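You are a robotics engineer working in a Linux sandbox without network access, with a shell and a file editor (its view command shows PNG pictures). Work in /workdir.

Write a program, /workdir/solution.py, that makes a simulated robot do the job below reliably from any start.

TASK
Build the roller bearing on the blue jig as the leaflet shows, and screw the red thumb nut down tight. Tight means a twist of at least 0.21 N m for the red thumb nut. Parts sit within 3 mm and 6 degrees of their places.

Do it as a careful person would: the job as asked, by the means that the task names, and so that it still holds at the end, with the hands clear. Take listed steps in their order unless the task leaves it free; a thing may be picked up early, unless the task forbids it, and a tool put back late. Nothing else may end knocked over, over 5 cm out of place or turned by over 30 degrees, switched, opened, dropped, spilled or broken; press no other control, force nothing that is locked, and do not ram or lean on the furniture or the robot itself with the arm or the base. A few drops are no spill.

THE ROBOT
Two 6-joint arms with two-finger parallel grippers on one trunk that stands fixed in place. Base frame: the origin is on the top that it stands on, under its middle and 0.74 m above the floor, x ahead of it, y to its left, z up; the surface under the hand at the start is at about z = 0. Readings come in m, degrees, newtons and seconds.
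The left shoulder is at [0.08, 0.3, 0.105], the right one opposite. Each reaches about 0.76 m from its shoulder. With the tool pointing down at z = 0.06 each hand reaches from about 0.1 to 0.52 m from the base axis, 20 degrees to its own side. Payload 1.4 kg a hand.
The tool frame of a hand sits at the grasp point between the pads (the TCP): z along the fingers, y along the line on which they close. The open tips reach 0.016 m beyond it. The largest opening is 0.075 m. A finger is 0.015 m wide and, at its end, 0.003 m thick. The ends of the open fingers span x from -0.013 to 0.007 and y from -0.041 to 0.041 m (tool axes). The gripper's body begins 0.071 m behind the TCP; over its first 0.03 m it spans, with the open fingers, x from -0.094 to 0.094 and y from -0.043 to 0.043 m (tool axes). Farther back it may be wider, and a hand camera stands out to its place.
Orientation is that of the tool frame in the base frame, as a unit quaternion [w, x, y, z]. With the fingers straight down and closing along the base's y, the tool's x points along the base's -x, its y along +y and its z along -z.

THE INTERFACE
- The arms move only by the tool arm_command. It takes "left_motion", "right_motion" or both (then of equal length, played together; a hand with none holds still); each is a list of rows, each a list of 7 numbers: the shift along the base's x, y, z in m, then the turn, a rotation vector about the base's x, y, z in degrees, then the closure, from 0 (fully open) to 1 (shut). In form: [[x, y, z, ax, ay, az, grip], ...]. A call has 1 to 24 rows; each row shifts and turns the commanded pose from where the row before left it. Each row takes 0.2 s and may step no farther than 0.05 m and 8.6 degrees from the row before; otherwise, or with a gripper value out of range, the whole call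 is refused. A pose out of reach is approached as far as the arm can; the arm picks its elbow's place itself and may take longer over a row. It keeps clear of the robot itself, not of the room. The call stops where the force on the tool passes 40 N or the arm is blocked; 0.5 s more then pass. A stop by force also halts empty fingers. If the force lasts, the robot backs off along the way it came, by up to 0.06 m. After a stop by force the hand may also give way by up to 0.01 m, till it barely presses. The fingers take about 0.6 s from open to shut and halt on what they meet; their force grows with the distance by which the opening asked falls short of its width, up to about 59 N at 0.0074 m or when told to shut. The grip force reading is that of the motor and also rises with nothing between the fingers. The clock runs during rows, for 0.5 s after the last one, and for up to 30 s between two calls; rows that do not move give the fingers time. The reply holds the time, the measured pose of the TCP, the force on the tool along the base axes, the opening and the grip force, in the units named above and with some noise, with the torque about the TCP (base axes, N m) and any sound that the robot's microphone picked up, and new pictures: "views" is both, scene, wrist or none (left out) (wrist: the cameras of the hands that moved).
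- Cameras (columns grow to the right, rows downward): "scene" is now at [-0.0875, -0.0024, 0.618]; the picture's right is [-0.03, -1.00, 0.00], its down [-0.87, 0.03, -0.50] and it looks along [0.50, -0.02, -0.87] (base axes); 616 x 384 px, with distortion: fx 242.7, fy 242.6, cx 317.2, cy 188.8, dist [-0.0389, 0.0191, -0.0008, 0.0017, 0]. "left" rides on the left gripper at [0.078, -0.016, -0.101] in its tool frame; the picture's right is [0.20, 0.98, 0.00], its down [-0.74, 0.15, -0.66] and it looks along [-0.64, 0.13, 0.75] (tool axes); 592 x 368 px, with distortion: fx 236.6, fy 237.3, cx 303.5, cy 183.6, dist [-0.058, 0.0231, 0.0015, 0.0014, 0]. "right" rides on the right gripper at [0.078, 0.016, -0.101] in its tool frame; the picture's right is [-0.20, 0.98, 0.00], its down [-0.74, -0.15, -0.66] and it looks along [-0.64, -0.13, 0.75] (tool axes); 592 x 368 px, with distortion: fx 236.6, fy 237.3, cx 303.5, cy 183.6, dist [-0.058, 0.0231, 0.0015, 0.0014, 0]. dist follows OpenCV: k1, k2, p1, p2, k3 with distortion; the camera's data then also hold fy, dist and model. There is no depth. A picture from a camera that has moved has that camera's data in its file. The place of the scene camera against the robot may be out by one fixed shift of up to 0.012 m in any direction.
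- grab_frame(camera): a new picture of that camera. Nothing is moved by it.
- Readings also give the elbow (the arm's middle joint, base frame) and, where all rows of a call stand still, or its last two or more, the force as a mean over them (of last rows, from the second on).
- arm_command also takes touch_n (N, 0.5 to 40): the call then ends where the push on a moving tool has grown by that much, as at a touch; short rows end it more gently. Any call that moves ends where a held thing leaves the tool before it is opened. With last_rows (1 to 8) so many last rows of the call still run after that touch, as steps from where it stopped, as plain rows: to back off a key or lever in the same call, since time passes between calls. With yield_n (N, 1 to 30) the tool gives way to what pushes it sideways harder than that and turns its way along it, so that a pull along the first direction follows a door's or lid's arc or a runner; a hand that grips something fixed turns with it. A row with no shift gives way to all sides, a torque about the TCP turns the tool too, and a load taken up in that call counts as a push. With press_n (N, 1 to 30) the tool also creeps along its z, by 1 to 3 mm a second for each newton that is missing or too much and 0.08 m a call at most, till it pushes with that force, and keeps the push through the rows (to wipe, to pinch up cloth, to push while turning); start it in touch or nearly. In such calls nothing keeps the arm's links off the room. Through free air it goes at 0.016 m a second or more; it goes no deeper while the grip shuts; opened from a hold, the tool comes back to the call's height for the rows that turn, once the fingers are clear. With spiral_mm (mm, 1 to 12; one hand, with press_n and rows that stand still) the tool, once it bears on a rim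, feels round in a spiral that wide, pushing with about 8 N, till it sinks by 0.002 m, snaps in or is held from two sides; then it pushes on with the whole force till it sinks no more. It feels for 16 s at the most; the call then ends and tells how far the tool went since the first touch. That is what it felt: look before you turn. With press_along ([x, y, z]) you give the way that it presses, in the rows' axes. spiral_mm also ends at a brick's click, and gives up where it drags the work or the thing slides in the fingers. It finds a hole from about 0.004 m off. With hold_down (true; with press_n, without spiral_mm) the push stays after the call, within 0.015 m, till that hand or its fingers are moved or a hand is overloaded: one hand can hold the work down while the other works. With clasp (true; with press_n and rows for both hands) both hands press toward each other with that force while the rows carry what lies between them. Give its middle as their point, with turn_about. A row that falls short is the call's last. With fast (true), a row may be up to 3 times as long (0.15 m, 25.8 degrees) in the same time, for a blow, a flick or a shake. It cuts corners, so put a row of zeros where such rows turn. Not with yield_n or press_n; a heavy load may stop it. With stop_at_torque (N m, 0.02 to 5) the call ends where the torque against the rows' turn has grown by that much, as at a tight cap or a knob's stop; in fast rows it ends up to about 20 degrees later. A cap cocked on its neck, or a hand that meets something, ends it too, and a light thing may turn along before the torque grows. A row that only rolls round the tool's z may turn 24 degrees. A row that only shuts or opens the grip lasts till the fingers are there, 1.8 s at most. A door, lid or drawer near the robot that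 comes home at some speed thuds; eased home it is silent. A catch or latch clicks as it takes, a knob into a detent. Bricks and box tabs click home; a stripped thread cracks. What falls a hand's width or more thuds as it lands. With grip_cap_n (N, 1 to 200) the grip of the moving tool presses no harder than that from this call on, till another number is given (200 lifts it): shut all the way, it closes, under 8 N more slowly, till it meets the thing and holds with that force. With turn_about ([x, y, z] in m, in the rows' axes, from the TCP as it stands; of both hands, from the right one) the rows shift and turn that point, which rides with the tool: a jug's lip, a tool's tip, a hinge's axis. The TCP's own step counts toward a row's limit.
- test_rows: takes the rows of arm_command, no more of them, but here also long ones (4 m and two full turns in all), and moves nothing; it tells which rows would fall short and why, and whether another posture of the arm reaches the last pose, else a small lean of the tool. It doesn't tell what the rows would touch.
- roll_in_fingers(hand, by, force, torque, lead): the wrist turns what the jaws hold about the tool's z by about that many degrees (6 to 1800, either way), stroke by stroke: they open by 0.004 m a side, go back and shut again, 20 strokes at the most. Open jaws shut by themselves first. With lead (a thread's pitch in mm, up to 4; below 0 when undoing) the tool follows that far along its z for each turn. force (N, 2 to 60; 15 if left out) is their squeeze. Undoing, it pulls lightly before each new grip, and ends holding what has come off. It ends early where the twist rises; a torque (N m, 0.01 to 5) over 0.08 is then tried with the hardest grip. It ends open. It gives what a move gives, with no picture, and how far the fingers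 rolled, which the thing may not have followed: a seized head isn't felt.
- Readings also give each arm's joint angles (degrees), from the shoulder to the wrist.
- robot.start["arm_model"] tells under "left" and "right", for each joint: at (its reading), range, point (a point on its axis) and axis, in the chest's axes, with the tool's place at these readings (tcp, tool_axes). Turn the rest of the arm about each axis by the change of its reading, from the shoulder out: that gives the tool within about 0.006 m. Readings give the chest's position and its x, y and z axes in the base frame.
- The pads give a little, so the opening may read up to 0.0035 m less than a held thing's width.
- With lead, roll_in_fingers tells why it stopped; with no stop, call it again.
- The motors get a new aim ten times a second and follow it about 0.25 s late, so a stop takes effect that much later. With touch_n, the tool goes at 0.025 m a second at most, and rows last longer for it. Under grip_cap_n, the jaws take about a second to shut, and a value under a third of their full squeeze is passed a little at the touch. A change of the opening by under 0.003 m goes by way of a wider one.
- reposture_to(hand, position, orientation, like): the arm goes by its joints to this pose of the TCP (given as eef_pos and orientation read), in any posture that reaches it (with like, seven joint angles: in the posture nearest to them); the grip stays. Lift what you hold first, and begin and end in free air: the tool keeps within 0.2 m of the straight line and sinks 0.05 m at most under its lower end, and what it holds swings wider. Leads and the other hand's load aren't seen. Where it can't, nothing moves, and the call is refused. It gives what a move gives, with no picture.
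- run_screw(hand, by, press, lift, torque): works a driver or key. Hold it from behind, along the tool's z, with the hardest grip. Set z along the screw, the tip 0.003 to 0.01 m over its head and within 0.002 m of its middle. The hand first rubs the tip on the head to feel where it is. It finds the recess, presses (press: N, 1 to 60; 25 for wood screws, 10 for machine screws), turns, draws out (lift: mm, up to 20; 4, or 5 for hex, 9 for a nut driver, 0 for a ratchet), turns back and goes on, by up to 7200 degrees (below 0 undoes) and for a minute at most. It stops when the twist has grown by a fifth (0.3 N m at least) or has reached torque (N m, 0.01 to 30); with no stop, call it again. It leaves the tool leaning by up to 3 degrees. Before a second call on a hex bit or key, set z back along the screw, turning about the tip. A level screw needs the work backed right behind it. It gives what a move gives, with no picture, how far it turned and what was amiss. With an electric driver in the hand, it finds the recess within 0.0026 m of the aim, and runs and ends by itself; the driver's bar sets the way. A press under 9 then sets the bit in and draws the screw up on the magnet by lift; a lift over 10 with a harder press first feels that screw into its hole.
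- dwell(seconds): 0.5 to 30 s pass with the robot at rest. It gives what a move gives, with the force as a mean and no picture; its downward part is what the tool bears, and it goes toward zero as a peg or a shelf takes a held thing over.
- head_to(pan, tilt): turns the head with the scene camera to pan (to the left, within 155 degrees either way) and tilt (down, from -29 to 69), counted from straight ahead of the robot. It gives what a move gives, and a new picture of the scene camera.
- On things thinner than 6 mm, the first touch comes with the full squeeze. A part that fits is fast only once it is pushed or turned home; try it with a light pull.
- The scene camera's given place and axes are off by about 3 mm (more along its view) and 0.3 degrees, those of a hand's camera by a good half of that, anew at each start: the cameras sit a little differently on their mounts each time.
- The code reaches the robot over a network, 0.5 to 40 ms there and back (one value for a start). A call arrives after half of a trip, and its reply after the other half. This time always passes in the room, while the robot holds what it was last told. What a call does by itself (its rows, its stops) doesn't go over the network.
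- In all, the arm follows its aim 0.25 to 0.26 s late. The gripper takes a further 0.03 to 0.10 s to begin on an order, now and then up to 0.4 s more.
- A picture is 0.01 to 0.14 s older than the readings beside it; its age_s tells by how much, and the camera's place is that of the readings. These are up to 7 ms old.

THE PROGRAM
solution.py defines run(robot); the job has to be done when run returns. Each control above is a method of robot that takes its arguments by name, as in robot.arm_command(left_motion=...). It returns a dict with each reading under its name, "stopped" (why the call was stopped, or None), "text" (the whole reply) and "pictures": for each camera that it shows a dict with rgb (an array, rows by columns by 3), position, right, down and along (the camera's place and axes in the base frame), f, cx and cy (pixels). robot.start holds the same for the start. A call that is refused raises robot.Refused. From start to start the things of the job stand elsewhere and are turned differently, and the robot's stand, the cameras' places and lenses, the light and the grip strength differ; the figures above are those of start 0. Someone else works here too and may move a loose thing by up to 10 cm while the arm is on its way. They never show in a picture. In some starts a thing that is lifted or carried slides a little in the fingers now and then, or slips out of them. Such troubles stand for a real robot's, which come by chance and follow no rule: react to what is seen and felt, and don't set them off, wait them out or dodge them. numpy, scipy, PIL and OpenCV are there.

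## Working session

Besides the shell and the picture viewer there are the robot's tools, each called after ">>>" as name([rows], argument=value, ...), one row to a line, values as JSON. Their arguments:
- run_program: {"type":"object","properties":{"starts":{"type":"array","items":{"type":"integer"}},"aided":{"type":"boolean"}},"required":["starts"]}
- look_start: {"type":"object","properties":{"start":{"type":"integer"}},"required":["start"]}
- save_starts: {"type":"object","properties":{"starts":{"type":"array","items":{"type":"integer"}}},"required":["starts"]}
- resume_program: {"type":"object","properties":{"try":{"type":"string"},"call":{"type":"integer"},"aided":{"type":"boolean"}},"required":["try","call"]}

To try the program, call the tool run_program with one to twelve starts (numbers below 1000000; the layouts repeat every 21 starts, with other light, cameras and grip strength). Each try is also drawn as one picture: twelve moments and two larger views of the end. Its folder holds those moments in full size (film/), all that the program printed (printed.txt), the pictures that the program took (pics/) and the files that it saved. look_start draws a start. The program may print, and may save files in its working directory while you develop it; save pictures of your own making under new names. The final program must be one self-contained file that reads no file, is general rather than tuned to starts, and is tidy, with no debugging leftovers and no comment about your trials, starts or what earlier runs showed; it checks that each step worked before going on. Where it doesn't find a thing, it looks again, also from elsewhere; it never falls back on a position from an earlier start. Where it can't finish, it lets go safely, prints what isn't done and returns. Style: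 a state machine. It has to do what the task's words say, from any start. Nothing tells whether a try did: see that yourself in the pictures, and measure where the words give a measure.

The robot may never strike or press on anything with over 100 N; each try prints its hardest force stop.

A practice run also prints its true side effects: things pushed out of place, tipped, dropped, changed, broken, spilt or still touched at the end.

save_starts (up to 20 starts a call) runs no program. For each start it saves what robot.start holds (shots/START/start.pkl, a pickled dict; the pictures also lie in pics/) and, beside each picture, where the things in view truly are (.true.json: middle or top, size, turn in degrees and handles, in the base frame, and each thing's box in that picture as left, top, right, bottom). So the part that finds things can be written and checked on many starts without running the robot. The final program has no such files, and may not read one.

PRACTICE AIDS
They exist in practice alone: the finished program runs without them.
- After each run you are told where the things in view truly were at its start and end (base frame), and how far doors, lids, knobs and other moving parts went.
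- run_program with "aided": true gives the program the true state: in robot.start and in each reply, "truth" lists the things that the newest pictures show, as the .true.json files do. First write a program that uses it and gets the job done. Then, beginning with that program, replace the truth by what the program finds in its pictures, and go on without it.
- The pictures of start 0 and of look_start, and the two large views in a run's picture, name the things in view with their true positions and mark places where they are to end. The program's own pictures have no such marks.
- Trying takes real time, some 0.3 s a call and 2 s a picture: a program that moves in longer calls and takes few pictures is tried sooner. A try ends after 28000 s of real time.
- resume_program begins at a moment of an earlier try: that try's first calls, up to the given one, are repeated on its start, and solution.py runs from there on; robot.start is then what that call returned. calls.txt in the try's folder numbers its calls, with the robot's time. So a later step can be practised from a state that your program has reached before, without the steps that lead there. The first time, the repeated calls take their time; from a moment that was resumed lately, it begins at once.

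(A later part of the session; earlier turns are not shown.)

```bash
cd /workdir && cat src/n_job.py
```

```text
# --------------------------------------------------------------------------
# The job
# --------------------------------------------------------------------------

HOVER, HOOK_PRESS = 7 * MM, 15 * MM
OVER_ROLLERS = ROLLER.seat + ROLLER.height + 4.5 * MM
PAD_SHIFTS = np.array([-5, -3.5, -2, 2, 3.5, 5]) * MM
FLEX = 0.15   # of how far a hand stays short of its aim, the share that the motors do not show
MOST_ASKEW = 4.5 * DEG
SURVEY_PANS = (0, 45, -45)
NOWHERE = Pose((10.0, 0.0, 0.0))
SNUG, TIGHT = 0.25, 0.45   # N m as read, the wrist's friction included
NUT_GRIP_LEVEL, NUT_TURN_LEVEL = NUT.seat + 3 * MM, NUT.seat - 1 * MM
FREE_TURNS = 4   # the nut needs more than that to get from the stud's tip to the disc
MOST_SETBACKS, MOST_MOVES, MOST_SEARCHES, MOST_TRIES, MOST_TURNS = 10, 30, 2, 5, 12


class Aim:
    """Where to aim a held part, given that it may be off from where it seems, most of all along the line of sight."""

    def __init__(self, sight):
        draws = np.random.default_rng(0).standard_t(3, (2000, 4))
        self.errors = (0.45 * draws[:, :3] + 1.1 * draws[:, 3:] * sight) * MM
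        self.weights, self.shift, self.tries = np.ones(len(draws)), np.zeros(3), 0

    def chances(self, shifts):
        """For each shift and each error, whether the part goes in."""
        return ramp(np.linalg.norm((shifts[:, None] + self.errors)[..., :2], axis=2), 1.4 * MM, 0.8 * MM)

    def landed(self, offset, rim):
        """Aim anew, as the part landed at offset from its entry; rim gives the height of what lies around that."""
        places = offset + self.errors
        self.weights *= 1 - 0.95 * self.chances(offset[None])[0]
        if rim:
            self.weights /= 1 + ((places[:, 2] - rim(places)) / (0.7 * MM)) ** 2
        shifts = grid_shifts(4 * MM, 0.3 * MM)
        self.shift, self.tries = shifts[np.argmax(self.chances(shifts) @ self.weights)], self.tries + 1


class Step:
    """What has been tried for the part that comes next."""

    def __init__(self):
        self.setbacks = self.moves = self.searches = 0
        self.failed, self.outlooks, self.views = [], [], []
        self.turned, self.twists, self.stroke, self.grip = 0.0, [0.0], None, None

    def shuns(self, part):
        return sum(flat_distance(part.pose.p, place) < 0.01 for place in self.failed) > 1


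class Job:
    """The state machine: each state is a method that returns the next one."""

    def __init__(self, robot):
        self.robot = robot
        self.hands = [Hand(robot, name) for name in SIDE]
        self.hand = self.bench = self.planner = self.move = self.stand = self.aim = None
        self.calibrated, self.step = [], Step()

    def run(self, state):
        while state:
            try:
                state = state()
            except (Setback, self.robot.Refused) as setback:
                print("Setback:", setback)
                self.step.setbacks += 1
                if state in (self.approach, self.grasp):
                    self.planner.mishaps.append(self.move)
                state = self.recover if self.step.setbacks <= MOST_SETBACKS else self.give_up

    # ---- looking and travelling ------------------------------------------

    def scene(self, reply):
        view = View(reply["pictures"]["scene"])
        colour = view.bench_colour()
        view.balance(BENCH_GREEN if colour is None else colour)
        hide_stand(view)
        for hand in self.hands:
            hide_arm(view, hand.name, hand.arm.q, hand.arm.opening)
        return view

    def look(self):
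        """The working hand's last picture, with its camera's pose checked against the jig."""
        hand = self.hand
        if hand.part and not hand.grips(hand.part.kind):
            raise Setback(f"the {hand.part.kind.name} slipped out")
        view, state = hand.view(), hand.arm.state
        covers = [(hand.eye.tool(*state) @ hand.held, hand.part.kind.tube)] if hand.part else []
        self.bench.sight(hand.eye, state, view, covers)
        hand.bias = view.pose @ hand.eye.camera(state).inv()
        return view

    def way(self, hand, start, goal, opening=None, margin=0.012):
        """Legs from one posture to another, above the parts."""
        points = np.vstack([hand.points(), hand.points(opening)])
        way = find_way(self.planner.space(hand), hand.eye, start, goal, points, margin)
        if way is None:
            raise Setback(f"no free way for the {hand.name} arm")
        return [(q, BRISK) for q in way]

    def travel(self, hand, goal, opening=None, settle=2, margin=0.012):
        """Go to a posture, and take a picture there unless the arm is not to settle."""
        hand.bias = Pose()
        hand.arm.follow(self.way(hand, hand.arm.links, goal, opening, margin), opening, settle, look=settle > 0)

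    def park(self, hand):
        if np.abs(hand.arm.q - park_posture(hand.name)).max() > 5 * DEG:
            self.travel(hand, park_posture(hand.name), FULL_OPENING, settle=0)
        hand.arm.forget_aim()

    def use(self, hand):
        """Make hand the working one; at its first use its arm is calibrated."""
        self.park(self.planner.other(hand))
        self.hand = hand
        if hand not in self.calibrated:
            shots = []
            for q in self.planner.sighting_postures(hand, 6):
                self.travel(hand, q, FULL_OPENING, settle=3, margin=0.025)
                hand.check_mount()
                shots.append((hand.arm.state, hand.view()))
            if not self.bench.calibrate(hand.eye, shots):
                raise Setback(f"the {hand.name} camera did not find the jig")
            self.calibrated.append(hand)
        return hand

    # ---- handling ----------------------------------------------------------

    def far_ring(self):
        """(hand, part, poses of the tool) for drawing the next part nearer; None if it cannot be drawn."""
        for part in self.bench.loose:
            if part.kind is self.bench.next_kind and not self.step.shuns(part):
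                for hand in sorted(self.hands, key=lambda hand: flat_distance(arm_base(hand.name), part.pose.p)):
                    tools = self.planner.drawing(hand, part)
                    if tools:
                        return hand, part, tools
        return None

    def descent(self):
        """The tool's pose at the part to be taken, and legs down to it, slow beside the part.

        Where the robot would meet its own body, the pads take the part off their middle.
        """
        move, hand, kind = self.move, self.hand, self.move.part.kind
        along, beside = unit(np.cross(move.grip.R[:, 1], UP)), kind.height - kind.pinch[2] + 8 * MM
        planned = (move.grip.to_world(PAD) - kind.pinch) @ along
        for shift in [0.0] + sorted(PAD_SHIFTS - planned, key=abs):
            tool = move.pick.pose @ move.grip.shifted(along * shift)
            legs = hand.shaft(tool, [CARRY_LEVEL, beside])
            legs += legs[-1:] + hand.shaft(tool, [beside, 0.0], 2 * SLOW)
            if hand.arm.reaches(hand.arm.course(legs)[0]):
                return tool, legs
        raise Setback(f"the {kind.name} is too near the robot's body for this grip")

    def lift_to(self, stand):
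        """Legs that lift the held part from where it is and take it above a stand."""
        hand = self.hand
        over_jig = flat_distance(hand.part_pose.p, self.bench.jig.p) < OUTER.radius + hand.part.kind.radius
        legs = hand.lift((OVER_STUD if over_jig else CARRY_LEVEL) - hand.foot_level)
        hand.bias = Pose()
        return legs + self.way(hand, legs[-1][0], stand.above)

    def let_go(self, level, opening, look=False):
        """Open the fingers and lift their tips to a level."""
        hand = self.hand
        hand.hold(None, None)
        hand.arm.follow(hand.lift(level - hand.tip_level), min(opening, FULL_OPENING), 1 + look, look, open_first=True)

    def put_down_here(self):
        hand = self.hand
        if hand.part:
            hand.arm.follow(hand.shaft(hand.tool, [0.0, -hand.foot_level], SLOW), settle=2)

    def entry(self):
        """The pose at which the held part enters its place."""
        return Pose(self.bench.entry(self.hand.part.kind) + self.aim.shift, self.stand.pose.R)

    def hover(self, legs, level):
        """After legs, come from a level to just above the entry, from where the shoulder alone gets there."""
        hand, entry = self.hand, self.entry()
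        tool = entry @ hand.held.inv()
        down = hand.shaft(tool, [level - entry.p[2], HOVER + 6 * MM, 0.0])
        posture = down.pop()[0]
        posture[1] += HOVER / joint_twists(hand.name, posture, entry.p)[2, 1]
        hand.arm.learn(*hand.arm.follow(legs + down + [(posture, GENTLE)], settle=3, look=True))

    def watch(self):
        """Measure the part in the fingers and those on the jig in the last picture."""
        hand, kind = self.hand, self.hand.part.kind
        view = self.look()
        if not hand.measure_held(view) and self.step.setbacks < 4:
            raise Setback(f"the {kind.name} has shifted in the fingers")
        if kind is not OUTER:
            self.bench.watch_built(view, [(hand.part_pose, kind.tube)])

    def around_nut(self, yaws, level):
        """Legs that turn the hand about the stud."""
        tools = [Pose(self.bench.jig.p + UP * level, rot_z(yaw)) @ self.step.grip for yaw in yaws]
        return [(q, BRISK) for q in map(self.hand.posture, tools) if q is not None]

    def nut_yaws(self):
        """The yaws of the stroke that lie behind the hand and those that lie ahead of it."""
        stroke = self.step.stroke
        now = (self.hand.tool @ self.step.grip.inv()).yaw
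        at = int(np.argmin(np.abs(wrap(np.array(stroke) - now))))
        return stroke[at::-1], stroke[at + 1:]

    def built_in(self, pose):
        self.bench.built.append(Part(self.bench.next_kind, pose))
        self.step = Step()
        return self.choose

    # ---- states ----------------------------------------------------------

    def begin(self):
        """Find the jig, the tray and the leaflet."""
        view = self.scene(self.robot.start)
        jig = find_jig(view)
        for pan in SURVEY_PANS:
            if jig is None:
                view = self.scene(self.robot.head_to(pan=pan / 2, tilt=52))
                jig = find_jig(view)
        if jig is None:
            print("Not done: nothing is built, as the blue jig was not found.")
            return None
        self.bench = Bench(find_borders([view]), jig, find_tray(view), find_leaflet(view, jig) or NOWHERE,
                           [hand.eye for hand in self.hands])
        self.planner = Planner(self.bench, self.hands)
        for hand in self.hands:
            hand.check_mount()
        return self.survey

    def survey(self):
        """Find the loose parts with the head camera, the arms out of its way."""
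        bench = self.bench
        for hand in self.hands:
            self.park(hand)
        views = [self.scene(self.robot.head_to(pan=pan, tilt=62)) for pan in SURVEY_PANS]
        if not self.calibrated:
            bench.leaflet = find_leaflet(views[0], bench.jig) or bench.leaflet
            bench.sight(bench.head, views[0].told, views[0], rough=True)
            self.use(self.planner.builder)
            bench.leaflet = upright(bench.leaflet.shifted(bench.head.x[:3]))
        for view in views:
            bench.sight(bench.head, view.told, view)
        bench.loose, bench.borders = [], find_borders(views)
        for view in views:
            bench.add(find_parts(view, bench.wanted(), (0.42, 0.0), (0.52, 0.8), bench.ground))
        return self.choose

    def search(self):
        """Look for the next part: with the head camera, then from close by.

        That begins where the part went missing, or else where a parked arm hides the bench from the head.
        """
        step, bench = self.step, self.bench
        if not step.outlooks:
            builder = self.planner.builder.name
            start = bench.losses.get(bench.next_kind, forward(builder, park_posture(builder)).p)
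            step.searches += 1
            step.failed, step.views, step.outlooks = [], [], self.planner.outlooks(start)
            return self.survey if step.searches <= MOST_SEARCHES else self.give_up
        hand, posture, place = step.outlooks.pop(0)
        self.travel(self.use(hand), posture, FULL_OPENING, margin=0.02)
        step.views.append((place, self.look()))
        bench.refresh(step.views[-1][1], place, 0.16)
        views = [view for middle, view in step.views if flat_distance(middle, place) < 0.24][-4:]
        if bench.next_kind is ROLLER:
            bench.hunt_roller(views, place)
        elif len(views) > 2 and (bench.next_kind in bench.losses or step.searches > 1):
            bench.hunt(views, place)
        return self.choose

    def choose(self):
        step = self.step
        if self.bench.next_kind is None:
            return self.finish
        self.move = self.planner.next_move(self.hand, [part for part in self.bench.loose if not step.shuns(part)])
        if self.move is None and not self.far_ring():
            return self.search
        step.moves += 1
        return self.give_up if step.moves > MOST_MOVES else self.approach if self.move else self.draw_near

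    def draw_near(self):
        """Hook the shut fingertips into a ring that is too far to be taken, and draw it nearer."""
        hand, part, tools = self.far_ring()
        self.travel(self.use(hand), hand.raised(tools[0], CARRY_LEVEL), 0.0)
        tools = part in self.bench.refresh(self.look(), part.pose.p) and self.planner.drawing(hand, part)
        self.step.failed.append(part.pose.p)
        self.bench.forget(part)
        if tools:
            legs = hand.shaft(tools[0], [0.03, -HOOK_PRESS], 2 * SLOW)
            legs += [leg for tool in tools for leg in hand.shaft(tool, [0.0, -HOOK_PRESS], 2 * SLOW)]
            hand.arm.follow(legs)
            self.let_go(OVER_STUD, 0.0, look=True)
            self.bench.refresh(self.look(), part.pose.p, 0.25)
        return self.choose

    def approach(self):
        """Go above the part, and see whether it is still there."""
        move, hand = self.move, self.use(self.move.hand)
        part, kind, expected = move.part, move.part.kind, move.part.pose.p
        if self.step.setbacks:
            hand.arm.forget_aim()
        self.travel(hand, move.pick.above, kind.widths[0])
        view = self.look()
        if part not in self.bench.refresh(view, expected):
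            self.step.failed.append(expected)
            self.planner.mishaps.append(move)
            self.bench.forget(part)
            return self.choose
        self.bench.check_way_up(view, part)
        move.pick = part.kind is kind and self.planner.taking(hand, part, move.grip, move.pick.pose)
        return self.grasp if move.pick and flat_distance(expected, part.pose.p) < 0.015 else self.choose

    def grasp(self):
        move, hand = self.move, self.hand
        part, kind = move.part, move.part.kind
        tool, legs = self.descent()
        self.step.failed.append(part.pose.p)
        hand.arm.learn(*hand.arm.follow(legs, settle=2))
        if (hand.tool.p - tool.p)[2] < 9 * MM:
            hand.trim(hand.tool.to_world(PAD), tool.to_world(PAD), np.array([0.9, 1.3, 1.3]) * MM)
        if (hand.tool.p - tool.p)[2] > 4.5 * MM:
            raise Setback(f"the fingers did not get down beside the {kind.name}")
        hand.arm.set_opening(0.0, look=True)
        if not hand.grips(kind):
            raise Setback(f"the fingers missed the {kind.name}")
        self.step.failed.pop()
        self.step.searches, self.step.outlooks, part.tumbled = 0, [], False
        self.bench.forget(part)
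        view, across = self.look(), hand.tool.R[:, 1]
        hand.hold(part, hand.tool.inv() @ move.pick.pose.shifted(across * ((hand.tool.p - tool.p) @ across)))
        hand.measure_held(view, standing=True)
        return self.carry if move.direct else self.set_down

    def set_down(self):
        """Leave the held part on a free place of the bench, other than one to which it was brought in vain."""
        hand, part = self.hand, self.hand.part
        if part.brought:
            self.planner.bad_places.append(part.pose.p)
        stand = self.planner.leaving(hand, part, hand.held.inv()) or self.planner.leaving(hand, part, self.move.grip)
        if stand is None:
            raise Setback(f"no place to leave the {part.kind.name}")
        self.planner.bad_places.append(stand.pose.p)
        hand.arm.follow(self.lift_to(stand), settle=2, look=True)
        self.bench.refresh(self.look(), stand.pose.p)
        if self.planner.free_room(part, stand.pose.p) < 8 * MM:
            raise Setback(f"the place for the {part.kind.name} is taken")
        tool = stand.pose @ hand.held.inv()
        hand.arm.follow(hand.shaft(tool, [CARRY_LEVEL, 6 * MM]) + hand.shaft(tool, [6 * MM, -2 * MM], SLOW), settle=2)
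        self.planner.bad_places.pop()
        part.leave(hand.part_pose)
        self.let_go(CARRY_LEVEL + hand.tip_level, hand.arm.opening + 2 * LET_GO)
        self.bench.loose.append(part)
        return self.choose

    def carry(self):
        hand, kind = self.hand, self.hand.part.kind
        self.stand = self.planner.entering(hand, kind, hand.held.inv()) or self.planner.entering(hand, kind, self.move.grip)
        if self.stand is None:
            raise Setback(f"the {kind.name} cannot be built in as it is held")
        self.aim = Aim(self.stand.pose.R @ unit(hand.held.to_local(hand.eye.mount.p) - UP * kind.height / 2))
        legs = self.lift_to(self.stand)
        if kind is ROLLER:
            self.hover(legs + legs[-1:], OVER_STUD)
        else:
            hand.arm.follow(legs, settle=2, look=True)
            self.watch()
            self.hover([], hand.part_pose.p[2])
        return self.line_up

    def line_up(self):
        """Bring the part, as the camera shows it, level and straight above its entry."""
        hand = self.hand
        for _ in range(3):
            self.watch()
            pose, goal = hand.part_pose, self.entry().p
            if pose.R[2, 2] < np.cos(3 * DEG) or pose.p[2] < goal[2] + 2 * MM:
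                self.hover([], pose.p[2])
            elif hand.trim(pose.p, goal, np.array([np.inf, 0.35, 0.3]) * MM) > 2.5 * MM:
                hand.arm.send([hand.arm.aim], look=True)
            else:
                break
        return self.insert

    def insert(self):
        """Lower the part gently; if it lands on a rim, lift it and line it up again."""
        hand, kind = self.hand, self.hand.part.kind
        entry = self.entry()
        tool = Pose(entry.p, hand.part_pose.R) @ hand.held.inv()
        depth = kind.entry - kind.release + (2 * MM if kind.release == kind.seat else 0)
        if kind is ROLLER:
            depth = np.clip(hand.tip_level - (hand.part_pose.p - entry.p)[2] - OVER_ROLLERS, 7.5 * MM, depth)
        start = hand.arm.links + hand.swung(hand.part_pose.p, entry.p - UP * 2 * MM) * [0, 1, 0, 0, 0, 0]
        first = min(depth, (12 + 2 * self.aim.tries) * MM)
        hand.arm.follow([(start, SLOW)] + hand.shaft(tool, [-2 * MM, -first], SLOW), settle=2)
        short = hand.part_pose.p[2] - entry.p[2] + first
        if kind is ROLLER and 2.5 * MM < short < 5 * MM:
            hand.arm.follow(hand.shaft(tool, [-first, -first - short], SLOW), settle=2)
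        offset = hand.part_pose.p - self.bench.entry(kind)
        if offset[2] > min((3 if kind is ROLLER else 5) * MM - first, -3.2 * MM):
            self.aim.landed(offset + UP * FLEX * (offset[2] + first), self.bench.pocket_rim if kind is ROLLER else None)
            if self.aim.tries == MOST_TRIES:
                raise Setback(f"the {kind.name} did not go in")
            self.hover([], hand.part_pose.p[2])
            return self.line_up
        if depth > first:
            hand.arm.follow(hand.shaft(tool, [-first, -depth], 2 * SLOW), settle=2)
        if kind is not NUT:
            return self.release
        self.step.stroke, self.step.grip, self.step.twists = self.planner.stroke(hand, self.move.grip), hand.held.inv(), [0.0]
        hand.hold(None, None)
        return self.screw

    def screw(self):
        """Turn the nut clockwise for one stroke, in shorter steps once it begins to bind."""
        arm, yaws, twists = self.hand.arm, self.nut_yaws()[1], self.step.twists
        while yaws and min(twists[-2:]) < TIGHT:
            count = 1 if twists[-1] > SNUG else 3 if self.step.turned > FREE_TURNS * 2 * np.pi else 16
            legs, yaws = self.around_nut(yaws[:count], NUT_TURN_LEVEL), yaws[count:]
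            if legs:
                arm.follow(legs)
                twists.append(arm.reply[arm.name + "_ft_torque"][2])
                self.step.turned += len(legs) * STROKE_STEP
        if twists[-1] > SNUG:
            arm.send([arm.aim_for(arm.q, 0)])
        if min(twists[-2:]) >= TIGHT:
            return self.release
        return self.regrip if self.step.turned < MOST_TURNS * 2 * np.pi else self.give_up

    def regrip(self):
        """Turn the open fingers back, and take the nut again."""
        hand, step = self.hand, self.step
        step.grip = self.move.grip
        hand.arm.follow(self.around_nut(self.nut_yaws()[0], NUT_GRIP_LEVEL), NUT.widths[0], settle=2, open_first=True)
        hand.arm.set_opening(0.0)
        if not hand.grips(NUT):
            step.stroke = None
            raise Setback("the thumb nut is not on the stud")
        return self.screw

    def release(self):
        """Let go; beside a roller the fingers open only above its neighbours, which they would tip."""
        hand = self.hand
        if self.bench.next_kind is ROLLER and hand.tip_level < OVER_ROLLERS - 3 * MM:
            hand.arm.follow(hand.lift(OVER_ROLLERS - 1 * MM - hand.tip_level), settle=2)
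        self.let_go(OVER_STUD, hand.arm.opening + LET_GO * (3 if self.step.stroke else 1), look=True)
        return self.inspect

    def inspect(self):
        """See whether the part that left the fingers over the jig sits in its place; if it is turned askew, it is taken anew."""
        view = self.look()
        self.bench.watch_built(view, [])
        pose = self.bench.seated(view, self.bench.next_kind)
        if pose and abs(pose.yaw) < MOST_ASKEW:
            return self.built_in(pose)
        if pose:
            self.bench.loose.append(Part(self.bench.next_kind, self.bench.jig @ pose, tumbled=True))
            return self.choose
        self.bench.refresh(view, self.bench.jig.p, 0.2)
        return self.press

    def press(self):
        """Push the part home with the shut fingertips; where they stop tells whether it is there."""
        hand, kind = self.hand, self.bench.next_kind
        seat = self.bench.seat(kind)
        top, proud = kind.seat + kind.height, np.inf
        for turn in (15, 195, 105, 285) if kind.face[0] else (0, 0):
            point = seat + heading(turn * DEG) * (kind.radius - 2.5 * MM) * (kind.face[0] > 0) + UP * kind.height
            stand, grip = self.planner.touching(hand, self.bench.jig.to_world(point))
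            self.travel(hand, stand.above, 0.0)
            self.look()
            tool = stand.pose @ grip
            hand.arm.follow(hand.shaft(tool, [hand.tip_level - top, 0.015]) + hand.shaft(tool, [0.015, -0.014], SLOW), settle=2)
            before, proud = proud, hand.tip_level - top
            hand.arm.follow(hand.lift(max(OVER_STUD, top + 0.015) - hand.tip_level))
            if proud < -2 * MM:
                self.step.stroke, self.bench.losses[kind] = None, self.bench.jig.p
                return self.choose
            if max(proud, before if kind.face[0] else 0.0) < 2.5 * MM:
                return self.built_in(Pose(seat))
        raise Setback(f"the {kind.name} stands proud of its place")

    def recover(self):
        """Get clear of the work; a part that is still held is put down, to be taken anew."""
        hand = self.hand
        if hand is None:
            return self.survey
        if hand.part and hand.grips(hand.part.kind):
            return self.set_down
        if self.step.stroke and hand.tip_level < STUD[3]:
            return self.regrip
        lost, over_jig = hand.part, flat_distance(hand.tool.to_world(PAD), self.bench.jig.p) < OUTER.radius + 0.02
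        if lost:
            self.bench.losses[lost.kind.righted] = hand.tool.p
        opening = self.move.part.kind.widths[0] if self.move and not over_jig else hand.arm.opening + LET_GO
        self.let_go(OVER_STUD, opening, look=True)
        if lost and over_jig:
            return self.inspect
        self.bench.refresh(self.look(), hand.tool.p, 0.2)
        return self.choose

    def finish(self):
        for hand in self.hands:
            self.park(hand)
        print("The bearing is built and the thumb nut is tight.")

    def give_up(self):
        """Put down what is held, get the hands clear, and tell what is left to do."""
        hand = self.hand
        ways_out = [self.set_down] if hand and hand.part and hand.grips(hand.part.kind) else []
        ways_out += [self.put_down_here, lambda: self.let_go(OVER_STUD, hand.arm.opening + 2 * LET_GO)] if hand else []
        for action in ways_out + [lambda each=each: self.park(each) for each in self.hands]:
            try:
                action()
            except (Setback, self.robot.Refused) as setback:
                print("Setback:", setback)
        print("Not done:", ", ".join(kind.name for kind in STEPS[len(self.bench.built):]))


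def run(robot):
    job = Job(robot)
    job.run(job.begin)
```

```bash
cd /workdir && cat src/a_kin.py src/b_view.py src/c_fit.py
```

```text
"""Build the roller bearing on the blue jig and screw the red thumb nut tight.

The head camera finds the parts; the hand cameras measure each of them, the
part in the fingers and the jig from close by.  The job is a state machine
(class Job).  Lengths are in m and angles in radians unless a name says else.
"""
from dataclasses import dataclass
from functools import partial
from itertools import islice, product

import cv2
import numpy as np
from scipy import ndimage
from scipy.spatial import ConvexHull
from scipy.spatial.transform import Rotation

MM = 1e-3
DEG = np.pi / 180
UP = np.array([0.0, 0.0, 1.0])

# --------------------------------------------------------------------------
# Poses and kinematics
# --------------------------------------------------------------------------


def rot_x(a):
    c, s = np.cos(a), np.sin(a)
    return np.array([[1, 0, 0], [0, c, -s], [0, s, c]])


def rot_y(a):
    c, s = np.cos(a), np.sin(a)
    return np.array([[c, 0, s], [0, 1, 0], [-s, 0, c]])


def rot_z(a):
    c, s = np.cos(a), np.sin(a)
    return np.array([[c, -s, 0], [s, c, 0], [0, 0, 1]])


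def rot_vec(v):
    return cv2.Rodrigues(np.asarray(v, float))[0]


def vec_of(rot):
    return Rotation.from_matrix(rot).as_rotvec()


def wrap(a, period=2 * np.pi):
    return (a + period / 2) % period - period / 2


def unit(v):
    return v / (np.linalg.norm(v, axis=-1, keepdims=True) + 1e-12)


def heading(a):
    return np.array([np.cos(a), np.sin(a), 0.0])


def sphere_points(count):
    """Directions spread evenly, from straight up to straight down."""
    z, turn = np.linspace(1, -1, count), 2.4 * np.arange(count)
    return np.c_[np.sqrt(1 - z * z) * np.cos(turn), np.sqrt(1 - z * z) * np.sin(turn), z]


def flat_distance(a, b):
    return float(np.hypot(a[0] - b[0], a[1] - b[1]))


class Pose:
    """A frame: its origin p and its axes, the columns of R."""

    def __init__(self, p=(0, 0, 0), R=None):
        self.p = np.array(p, float)
        self.R = np.eye(3) if R is None else R

    def __matmul__(self, other):
        return Pose(self.p + self.R @ other.p, self.R @ other.R)

    def inv(self):
        return Pose(-self.R.T @ self.p, self.R.T)

    def to_world(self, points):
        return points @ self.R.T + self.p

    def to_local(self, points):
        return (points - self.p) @ self.R

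    def shifted(self, step):
        return Pose(self.p + step, self.R)

    def nudged(self, twist):
        """Shifted by twist[:3] and turned about its origin by twist[3:]."""
        return Pose(self.p + twist[:3], rot_vec(twist[3:]) @ self.R)

    def twist_to(self, other):
        return np.r_[other.p - self.p, vec_of(other.R @ self.R.T)]

    @property
    def yaw(self):
        return float(np.arctan2(self.R[1, 0], self.R[0, 0]))

    @property
    def tilt(self):
        return float(np.arccos(np.clip(self.R[2, 2], -1, 1)))


FINGERS_DOWN = np.diag([-1.0, 1.0, -1.0])
FLANGE_TO_TOOL = np.array([[0, 0, 1.0], [0, 1, 0], [-1, 0, 0]])
WRIST_TO_TCP = np.array([0.044, 0.0, 0.1663])
SIDE = {"left": 1, "right": -1}
UPPER_ARM, FOREARM, WRIST_LINK = 0.264, np.array([0.245, 0.0, 0.06]), 0.074


def tool_axes(yaw, pitch=0.0, roll=0.0):
    """Fingers down, the camera looking along yaw; pitch tips them that way."""
    return rot_z(yaw) @ rot_y(-pitch) @ rot_x(roll) @ FINGERS_DOWN


def arm_base(hand):
    return np.array([0.06, 0.3 * SIDE[hand], 0.105])


def arm_chain(hand, q):
    """The tool's pose and the places of shoulder, elbow and both wrist joints."""
    R = rot_z(q[0])
    shoulder = arm_base(hand) + R[:, 0] * 0.02
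    R = R @ rot_y(q[1])
    elbow = shoulder + R[:, 2] * UPPER_ARM
    R = R @ rot_y(q[2])
    wrist = elbow + R @ FOREARM
    R = R @ rot_y(q[3])
    swivel = wrist + R[:, 0] * WRIST_LINK
    R = R @ rot_z(q[4]) @ rot_x(q[5]) @ FLANGE_TO_TOOL
    return Pose(swivel + R @ WRIST_TO_TCP, R), (shoulder, elbow, wrist, swivel)


def forward(hand, q):
    return arm_chain(hand, q)[0]


def inverse(hand, tool):
    """The elbow-up joint angles for a pose of the tool; None if it is too far."""
    w = tool.p - tool.R @ WRIST_TO_TCP - arm_base(hand)
    swing = np.arctan2(w[1], w[0])
    m = rot_z(-swing) @ tool.R @ FLANGE_TO_TOOL.T
    dip = np.arctan2(-m[2, 0], m[0, 0])
    r = np.hypot(w[0], w[1]) - 0.02 - WRIST_LINK * np.cos(dip)
    z = w[2] + WRIST_LINK * np.sin(dip)
    d = np.hypot(r, z)
    c = (UPPER_ARM ** 2 + d * d - FOREARM @ FOREARM) / (2 * UPPER_ARM * d)
    if abs(c) > 1:
        return None
    lean = np.arctan2(r, z) - np.arccos(c)
    rise = np.arctan2(z - UPPER_ARM * np.cos(lean), r - UPPER_ARM * np.sin(lean))
    bend = np.arctan2(FOREARM[2], FOREARM[0]) - rise - lean
    return np.array([swing, lean, bend, dip - lean - bend,
                     np.arcsin(np.clip(m[1, 0], -1, 1)), np.arctan2(-m[1, 2], m[1, 1])])


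def joint_twists(hand, q, point):
    """How each joint (a column) shifts a point that rides on the tool, and turns the tool."""
    tool, (shoulder, elbow, wrist, swivel) = arm_chain(hand, q)
    across = heading(q[0] + np.pi / 2)
    axes = np.array([UP, across, across, across, np.cross(unit(swivel - wrist), across), tool.R[:, 2]])
    places = np.array([arm_base(hand), shoulder, elbow, wrist, swivel, swivel])
    return np.vstack([np.cross(axes, point - places).T, axes.T])


NO_LOAD = (0.0, np.zeros(3))


def weight_torques(hand, q, load=NO_LOAD):
    """Roughly what the links and a load (mass, place in the hand) put on each joint, in N m."""
    tool, (shoulder, elbow, wrist, swivel) = arm_chain(hand, q)
    lumps = np.array([(shoulder + elbow) / 2, (elbow + wrist) / 2, (wrist + swivel) / 2,
                      swivel + tool.R @ [0.01, 0, 0.06], tool.to_world(load[1])])
    carried = np.triu(np.ones((6, 5)), -1)
    carried[5, 3] = 1
    weights = carried * [1.4, 1.0, 0.45, 1.2, load[0]] * 9.81
    twists = joint_twists(hand, q, np.zeros(3))
    return -(weights * (twists[2][:, None] + np.cross(twists[3:].T[:, None], lumps)[..., 2])).sum(1)


def joints_of_reply(hand, reply):
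    """The joint angles that agree best with all of an arm's rounded readings."""
    a, s, turn = reply[hand + "_joint angles"], SIDE[hand], reply[hand + "_orientation"]
    q = np.array([-s * a[0], a[1], a[3] - 90, a[4], s * (a[5] - 90), -s * a[6]]) * DEG
    told = Pose(reply[hand + "_eef_pos"], Rotation.from_quat([*turn[1:], turn[0]]).as_matrix())
    tool = forward(hand, q)
    slope = np.vstack([joint_twists(hand, q, tool.p), np.eye(6)])
    miss = np.r_[tool.twist_to(told), np.zeros(6)]
    weight = 1 / np.repeat([0.1 * MM, 0.05 * DEG, 0.035 * DEG, 0.035 * DEG], 3)
    return q + np.linalg.lstsq(slope * weight[:, None], miss * weight, rcond=None)[0]


def reading_of_joints(hand, q):
    s, d = SIDE[hand], q / DEG
    return [float(v) for v in (-s * d[0], d[1], 0, d[2] + 90, d[3], 90 + s * d[4], -s * d[5])]


JOINT_LOW = np.array([-140, -60, -70, -88, -88, -118]) * DEG
JOINT_HIGH = np.array([140, 110, 85, 88, 88, 118]) * DEG


def joint_room(q):
    """How far the nearest joint is from its end; below zero past it."""
    return -1.0 if q is None else float(np.minimum(q - JOINT_LOW, JOINT_HIGH - q).min())


# --------------------------------------------------------------------------
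# Pictures
# --------------------------------------------------------------------------

BENCH_GREEN = np.array([0.50, 0.66, 0.555])


class View:
    """A picture with its camera; colours are balanced on the green bench."""

    def __init__(self, picture, pose=None):
        self.focal = np.array([picture["f"], picture.get("fy", picture["f"])])
        self.middle = np.array([picture["cx"], picture["cy"]])
        self.dist = np.array(picture.get("dist", np.zeros(5)), float)
        axes = np.array([picture["right"], picture["down"], picture["along"]]).T
        self.told = Pose(picture["position"], Rotation.from_matrix(axes).as_matrix())
        self.pose = pose or self.told
        self.raw = np.asarray(picture["rgb"], np.float32) / 255
        self.height, self.width = self.raw.shape[:2]
        self.hidden = np.zeros((self.height, self.width), np.uint8)
        self.rgb = self.raw

    def bench_colour(self):
        """The commonest greenish colour where the picture shows the bench's plane."""
        v, u = np.mgrid[2:self.height:4, 2:self.width:4].reshape(2, -1)
        rays = self.rays(np.c_[u, v])
        colours = self.raw[v, u][(rays[:, 2] < -0.5 * np.linalg.norm(rays, axis=1))] + 0.01
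        ratio = np.log(colours[:, 1:2] / colours[:, ::2])
        green = (ratio.sum(1) > 0.2) & (ratio.min(1) > -0.02) & (ratio.max(1) < 0.7)
        green &= (colours[:, 1] > 0.2) & (colours[:, 1] < 0.97)
        return np.median(colours[green], axis=0) if green.sum() > 200 else None

    def balance(self, bench):
        self.rgb = self.raw * (BENCH_GREEN / bench).astype(np.float32)
        return self

    def project(self, points, pose=None):
        c = (pose or self.pose).to_local(points)
        depth = np.maximum(c[..., 2], 1e-3)
        x, y = c[..., 0] / depth, c[..., 1] / depth
        k1, k2, p1, p2, k3 = self.dist
        r = np.minimum(x * x + y * y, 4.0)
        g = 1 + r * (k1 + r * (k2 + r * k3))
        return np.stack([x * g + 2 * p1 * x * y + p2 * (r + 2 * x * x),
                         y * g + 2 * p2 * x * y + p1 * (r + 2 * y * y)], -1) * self.focal + self.middle

    def rays(self, pixels):
        seen = (np.asarray(pixels, float) - self.middle) / self.focal
        true = cv2.undistortPoints(seen.reshape(-1, 1, 2), np.eye(3), self.dist).reshape(-1, 2)
        return np.c_[true, np.ones(len(true))] @ self.pose.R.T

    def on_plane(self, pixels, z):
        rays = self.rays(pixels)
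        return self.pose.p + rays * ((z - self.pose.p[2]) / np.minimum(rays[:, 2], -1e-6))[:, None]

    def shows(self, pixels, margin=2):
        """Which pixels lie in the picture and are not covered by the robot."""
        u, v = pixels[..., 0], pixels[..., 1]
        inside = (u >= margin) & (u < self.width - 1 - margin) & (v >= margin) & (v < self.height - 1 - margin)
        u, v = np.where(inside, u + 0.5, 0).astype(int), np.where(inside, v + 0.5, 0).astype(int)
        return inside & (self.hidden[v, u] == 0)

    def sample(self, pixels, smooth=False):
        """The colours at pixels, an array of rows by columns by 2."""
        return cv2.remap(self.rgb, pixels.astype(np.float32), None,
                         cv2.INTER_CUBIC if smooth else cv2.INTER_LINEAR, borderMode=cv2.BORDER_REPLICATE)

    def hide(self, corners, margin=2):
        """Mark the convex body with these corners as covering the picture."""
        corners = corners[self.pose.to_local(corners)[:, 2] > 0.01]
        if len(corners) >= 3:
            hull = cv2.convexHull(np.clip(self.project(corners), -3000, 3000).round().astype(np.int32))
            cv2.fillConvexPoly(self.hidden, hull, 1)
            cv2.polylines(self.hidden, [hull], True, 1, 2 * margin + 1)


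# --------------------------------------------------------------------------
# Fitting outlines to pictures
# --------------------------------------------------------------------------


class Outline:
    """Edge points of a body, the way along the edge and out of it at each, and a
    cue: the colour weights by which the inside should exceed the outside, or
    zeros if any change of colour will do."""

    def __init__(self, points, along, out, cue):
        self.points = np.asarray(points, float).reshape(-1, 3)
        self.along, self.out, self.cue = (np.broadcast_to(a, self.points.shape) for a in (along, out, cue))

    def fields(self):
        return self.points, self.along, self.out, self.cue

    def __add__(self, other):
        return joined([self, other])

    def __getitem__(self, keep):
        return Outline(*(a[keep] for a in self.fields()))

    def __len__(self):
        return len(self.points)

    def cued(self, cue):
        return Outline(self.points, self.along, self.out, cue)

    def moved(self, pose):
        return Outline(pose.to_world(self.points), self.along @ pose.R.T, self.out @ pose.R.T, self.cue)


def joined(outlines):
    return Outline(*(np.vstack(parts) for parts in zip(*(outline.fields() for outline in outlines))))


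def circle_edge(radius, z, cue, count, bore=False, start=0.0, span=2 * np.pi):
    a = start + (np.arange(count) + 0.5) * span / count
    out = np.c_[np.cos(a), np.sin(a), 0 * a]
    return Outline(out * radius + UP * z, np.cross(UP, out), -out if bore else out, cue)


def line_edge(a, b, out, cue, count):
    a, b = np.array(a, float), np.array(b, float)
    return Outline(a + np.outer((np.arange(count) + 0.5) / count, b - a), unit(b - a), np.array(out, float), cue)


def behind(points, eye, tube, margin=0.0):
    """Which points a tube (bore, radius, foot, top) about the z axis hides from the eye."""
    bore, radius, foot, top = tube
    d = eye - points
    dz = np.where(np.abs(d[:, 2]) < 1e-9, 1e-9, d[:, 2])
    ends = np.sort(np.c_[foot - margin - points[:, 2], top + margin - points[:, 2]] / dz[:, None], axis=1).clip(0, 1)
    nearest = -(points[:, :2] * d[:, :2]).sum(1) / ((d[:, :2] ** 2).sum(1) + 1e-12)
    steps = np.c_[ends, np.clip(nearest, ends[:, 0], ends[:, 1])]
    r = np.linalg.norm(points[:, None, :2] + steps[..., None] * d[:, None, :2], axis=2)
    return (ends[:, 1] > ends[:, 0]) & (r[:, 2] < radius + margin) & (r.max(1) > bore - margin)


def in_picture(view, edges):
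    """Pixels and outward normals of edges that are given in the base frame."""
    pixels = view.project(edges.points)
    along = unit(view.project(edges.points + 1e-4 * edges.along) - pixels)
    normal = np.c_[along[:, 1], -along[:, 0]]
    out = view.project(edges.points + 1e-4 * edges.out) - pixels
    return pixels, normal * np.where((normal * out).sum(1) < 0, -1, 1)[:, None]


def contrast(step, cue):
    return np.where(cue.any(-1), (step * cue).sum(-1), 0.6 * np.linalg.norm(step, axis=-1))


def edge_steps(view, pixels, normal, cue, reach):
    """Where along each normal the cued colour step lies, and how strong it is."""
    pitch = 0.25
    along = np.arange(-reach - 1, reach + 1.01, pitch)
    colour = view.sample(pixels[:, None] + normal[:, None] * along[None, :, None], True)
    step, along = contrast(colour[:, :-6] - colour[:, 6:], cue[:, None]), along[3:-3]
    peak = (step[:, 1:-1] >= step[:, :-2]) & (step[:, 1:-1] > step[:, 2:])
    k = (np.where(peak, step[:, 1:-1], 0) * (1 - 0.4 * (along[1:-1] / reach) ** 2)).argmax(1) + 1
    rows = np.arange(len(k))
    a, b, c = step[rows, k - 1], step[rows, k], step[rows, k + 1]
    shift = np.clip((a - c) / np.minimum(2 * (a - 2 * b + c), -1e-9), -1, 1)
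    return along[k] + pitch * shift, np.where(peak[rows, k - 1], b, 0)


FAINT_STEP, CLEAR_STEP = 0.025, 0.10


def match_scores(view, edges, shifts, gap=1.2):
    """How well edges in the base frame match the picture after each of the shifts."""
    normal = in_picture(view, edges)[1] * gap
    pixels = view.project(edges.points[None] + shifts[:, None])
    step = contrast(view.sample(pixels - normal) - view.sample(pixels + normal), edges.cue)
    seen = view.shows(pixels)
    return (np.tanh(step / CLEAR_STEP) * seen).sum(1) / np.maximum(seen.sum(1), 0.5 * len(edges))


def grid_shifts(radius, pitch, a=(1.0, 0, 0), b=(0, 1.0, 0)):
    steps = np.arange(-np.ceil(radius / pitch), np.ceil(radius / pitch) + 1) * pitch
    i, j = (g.ravel() for g in np.meshgrid(steps, steps))
    keep = np.hypot(i, j) <= radius + 0.5 * pitch
    return np.outer(i[keep], a) + np.outer(j[keep], b)


@dataclass(eq=False)
class Fit:
    """A body's pose as pictures show it; support is the share of its visible
    edges that were found, information the weight of the twist about pivot."""

    pose: Pose
    support: float = 0.0
    count: int = 0
    information: np.ndarray = None


def outline_in(view, shape, body, covers):
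    """The edges of a body, in the base frame, that none of the covers, each (pose, tube), hides from a view."""
    edges = shape(body.to_local(view.pose.p)).moved(body)
    for frame, tube in covers:
        edges = edges[~behind(frame.to_local(edges.points), frame.to_local(view.pose.p), tube, 1.5 * MM)]
    return edges


def measure_edges(view, edges, reach):
    """The edge points that a view shows, how many pixels off and how strong each is, and how a shift moves it; or None."""
    edges = edges[view.shows(view.project(edges.points))]
    if len(edges) < 6:
        return None
    pixels, normal = in_picture(view, edges)
    pull = np.stack([((view.project(edges.points + 1e-5 * e) - pixels) * normal).sum(1) / 1e-5 for e in np.eye(3)], 1)
    return (edges.points, *edge_steps(view, pixels, normal, edges.cue, reach), pull)


def fit_outline(view, shape, pose, spread, search=0.0, pivot=None, covers=(), reaches=(3, 2, 1.5, 1.5), slack=0.0, others=()):
    """Fit shape (eye -> Outline, in the body's frame) to a view and maybe others, starting at pose.

    spread holds the doubt about that pose (shift, then turn about pivot, in the
    base frame, or a matrix whose columns are the doubtful twists); search is
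    how far to look sideways first; slack is how far an edge may seem to lie
    from its place, as a chamfer does.
    """
    pivot = Pose(pose.p if pivot is None else pivot)
    spread = np.diag(spread) if np.ndim(spread) == 1 else spread
    edges, shift = outline_in(view, shape, pose, covers), np.zeros(3)
    if search and len(edges) >= 6:
        pixel = np.linalg.norm(edges.points.mean(0) - view.pose.p) / view.focal[0]
        shifts = grid_shifts(search, max(pixel, search / 25))
        scores = match_scores(view, edges[::1 + len(edges) // 150], shifts)
        shift = shifts[np.argmax(scores - 0.1 * (shifts ** 2).sum(1) / search ** 2)]
    x = np.linalg.lstsq(spread, np.r_[shift, 0, 0, 0], rcond=1e-6)[0]
    for reach in reaches:
        body = pivot.nudged(spread @ x) @ pivot.inv() @ pose
        measured = list(filter(None, (measure_edges(each, outline_in(each, shape, body, covers), reach) for each in (view, *others))))
        if not measured:
            return Fit(pose)
        points, offset, strength, pull = map(np.concatenate, zip(*measured))
        trust = np.clip((strength - FAINT_STEP) / (CLEAR_STEP - FAINT_STEP), 0, 1)
        slope = np.c_[pull, np.cross(points - pivot.p - (spread @ x)[:3], pull)]
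        jacobian, step = slope @ spread, np.zeros(len(x))
        noise = 0.25 * np.sqrt(max(1.0, len(points) / 30))
        for width in (reach, reach / 2, 0.5, 0.4):
            weight = trust / (1 + ((offset - jacobian @ step) / width) ** 2) / noise ** 2
            step = np.linalg.solve(jacobian.T @ (weight[:, None] * jacobian) + np.eye(len(x)),
                                   jacobian.T @ (weight * offset) - x)
        x = x + step
    found = (strength > FAINT_STEP) & (np.abs(offset - jacobian @ step) < np.maximum(0.8, slack * np.linalg.norm(pull, axis=1)))
    return Fit(pivot.nudged(spread @ x) @ pivot.inv() @ pose, float(found.mean()), int(found.sum()),
               slope.T @ (weight[:, None] * slope))
```

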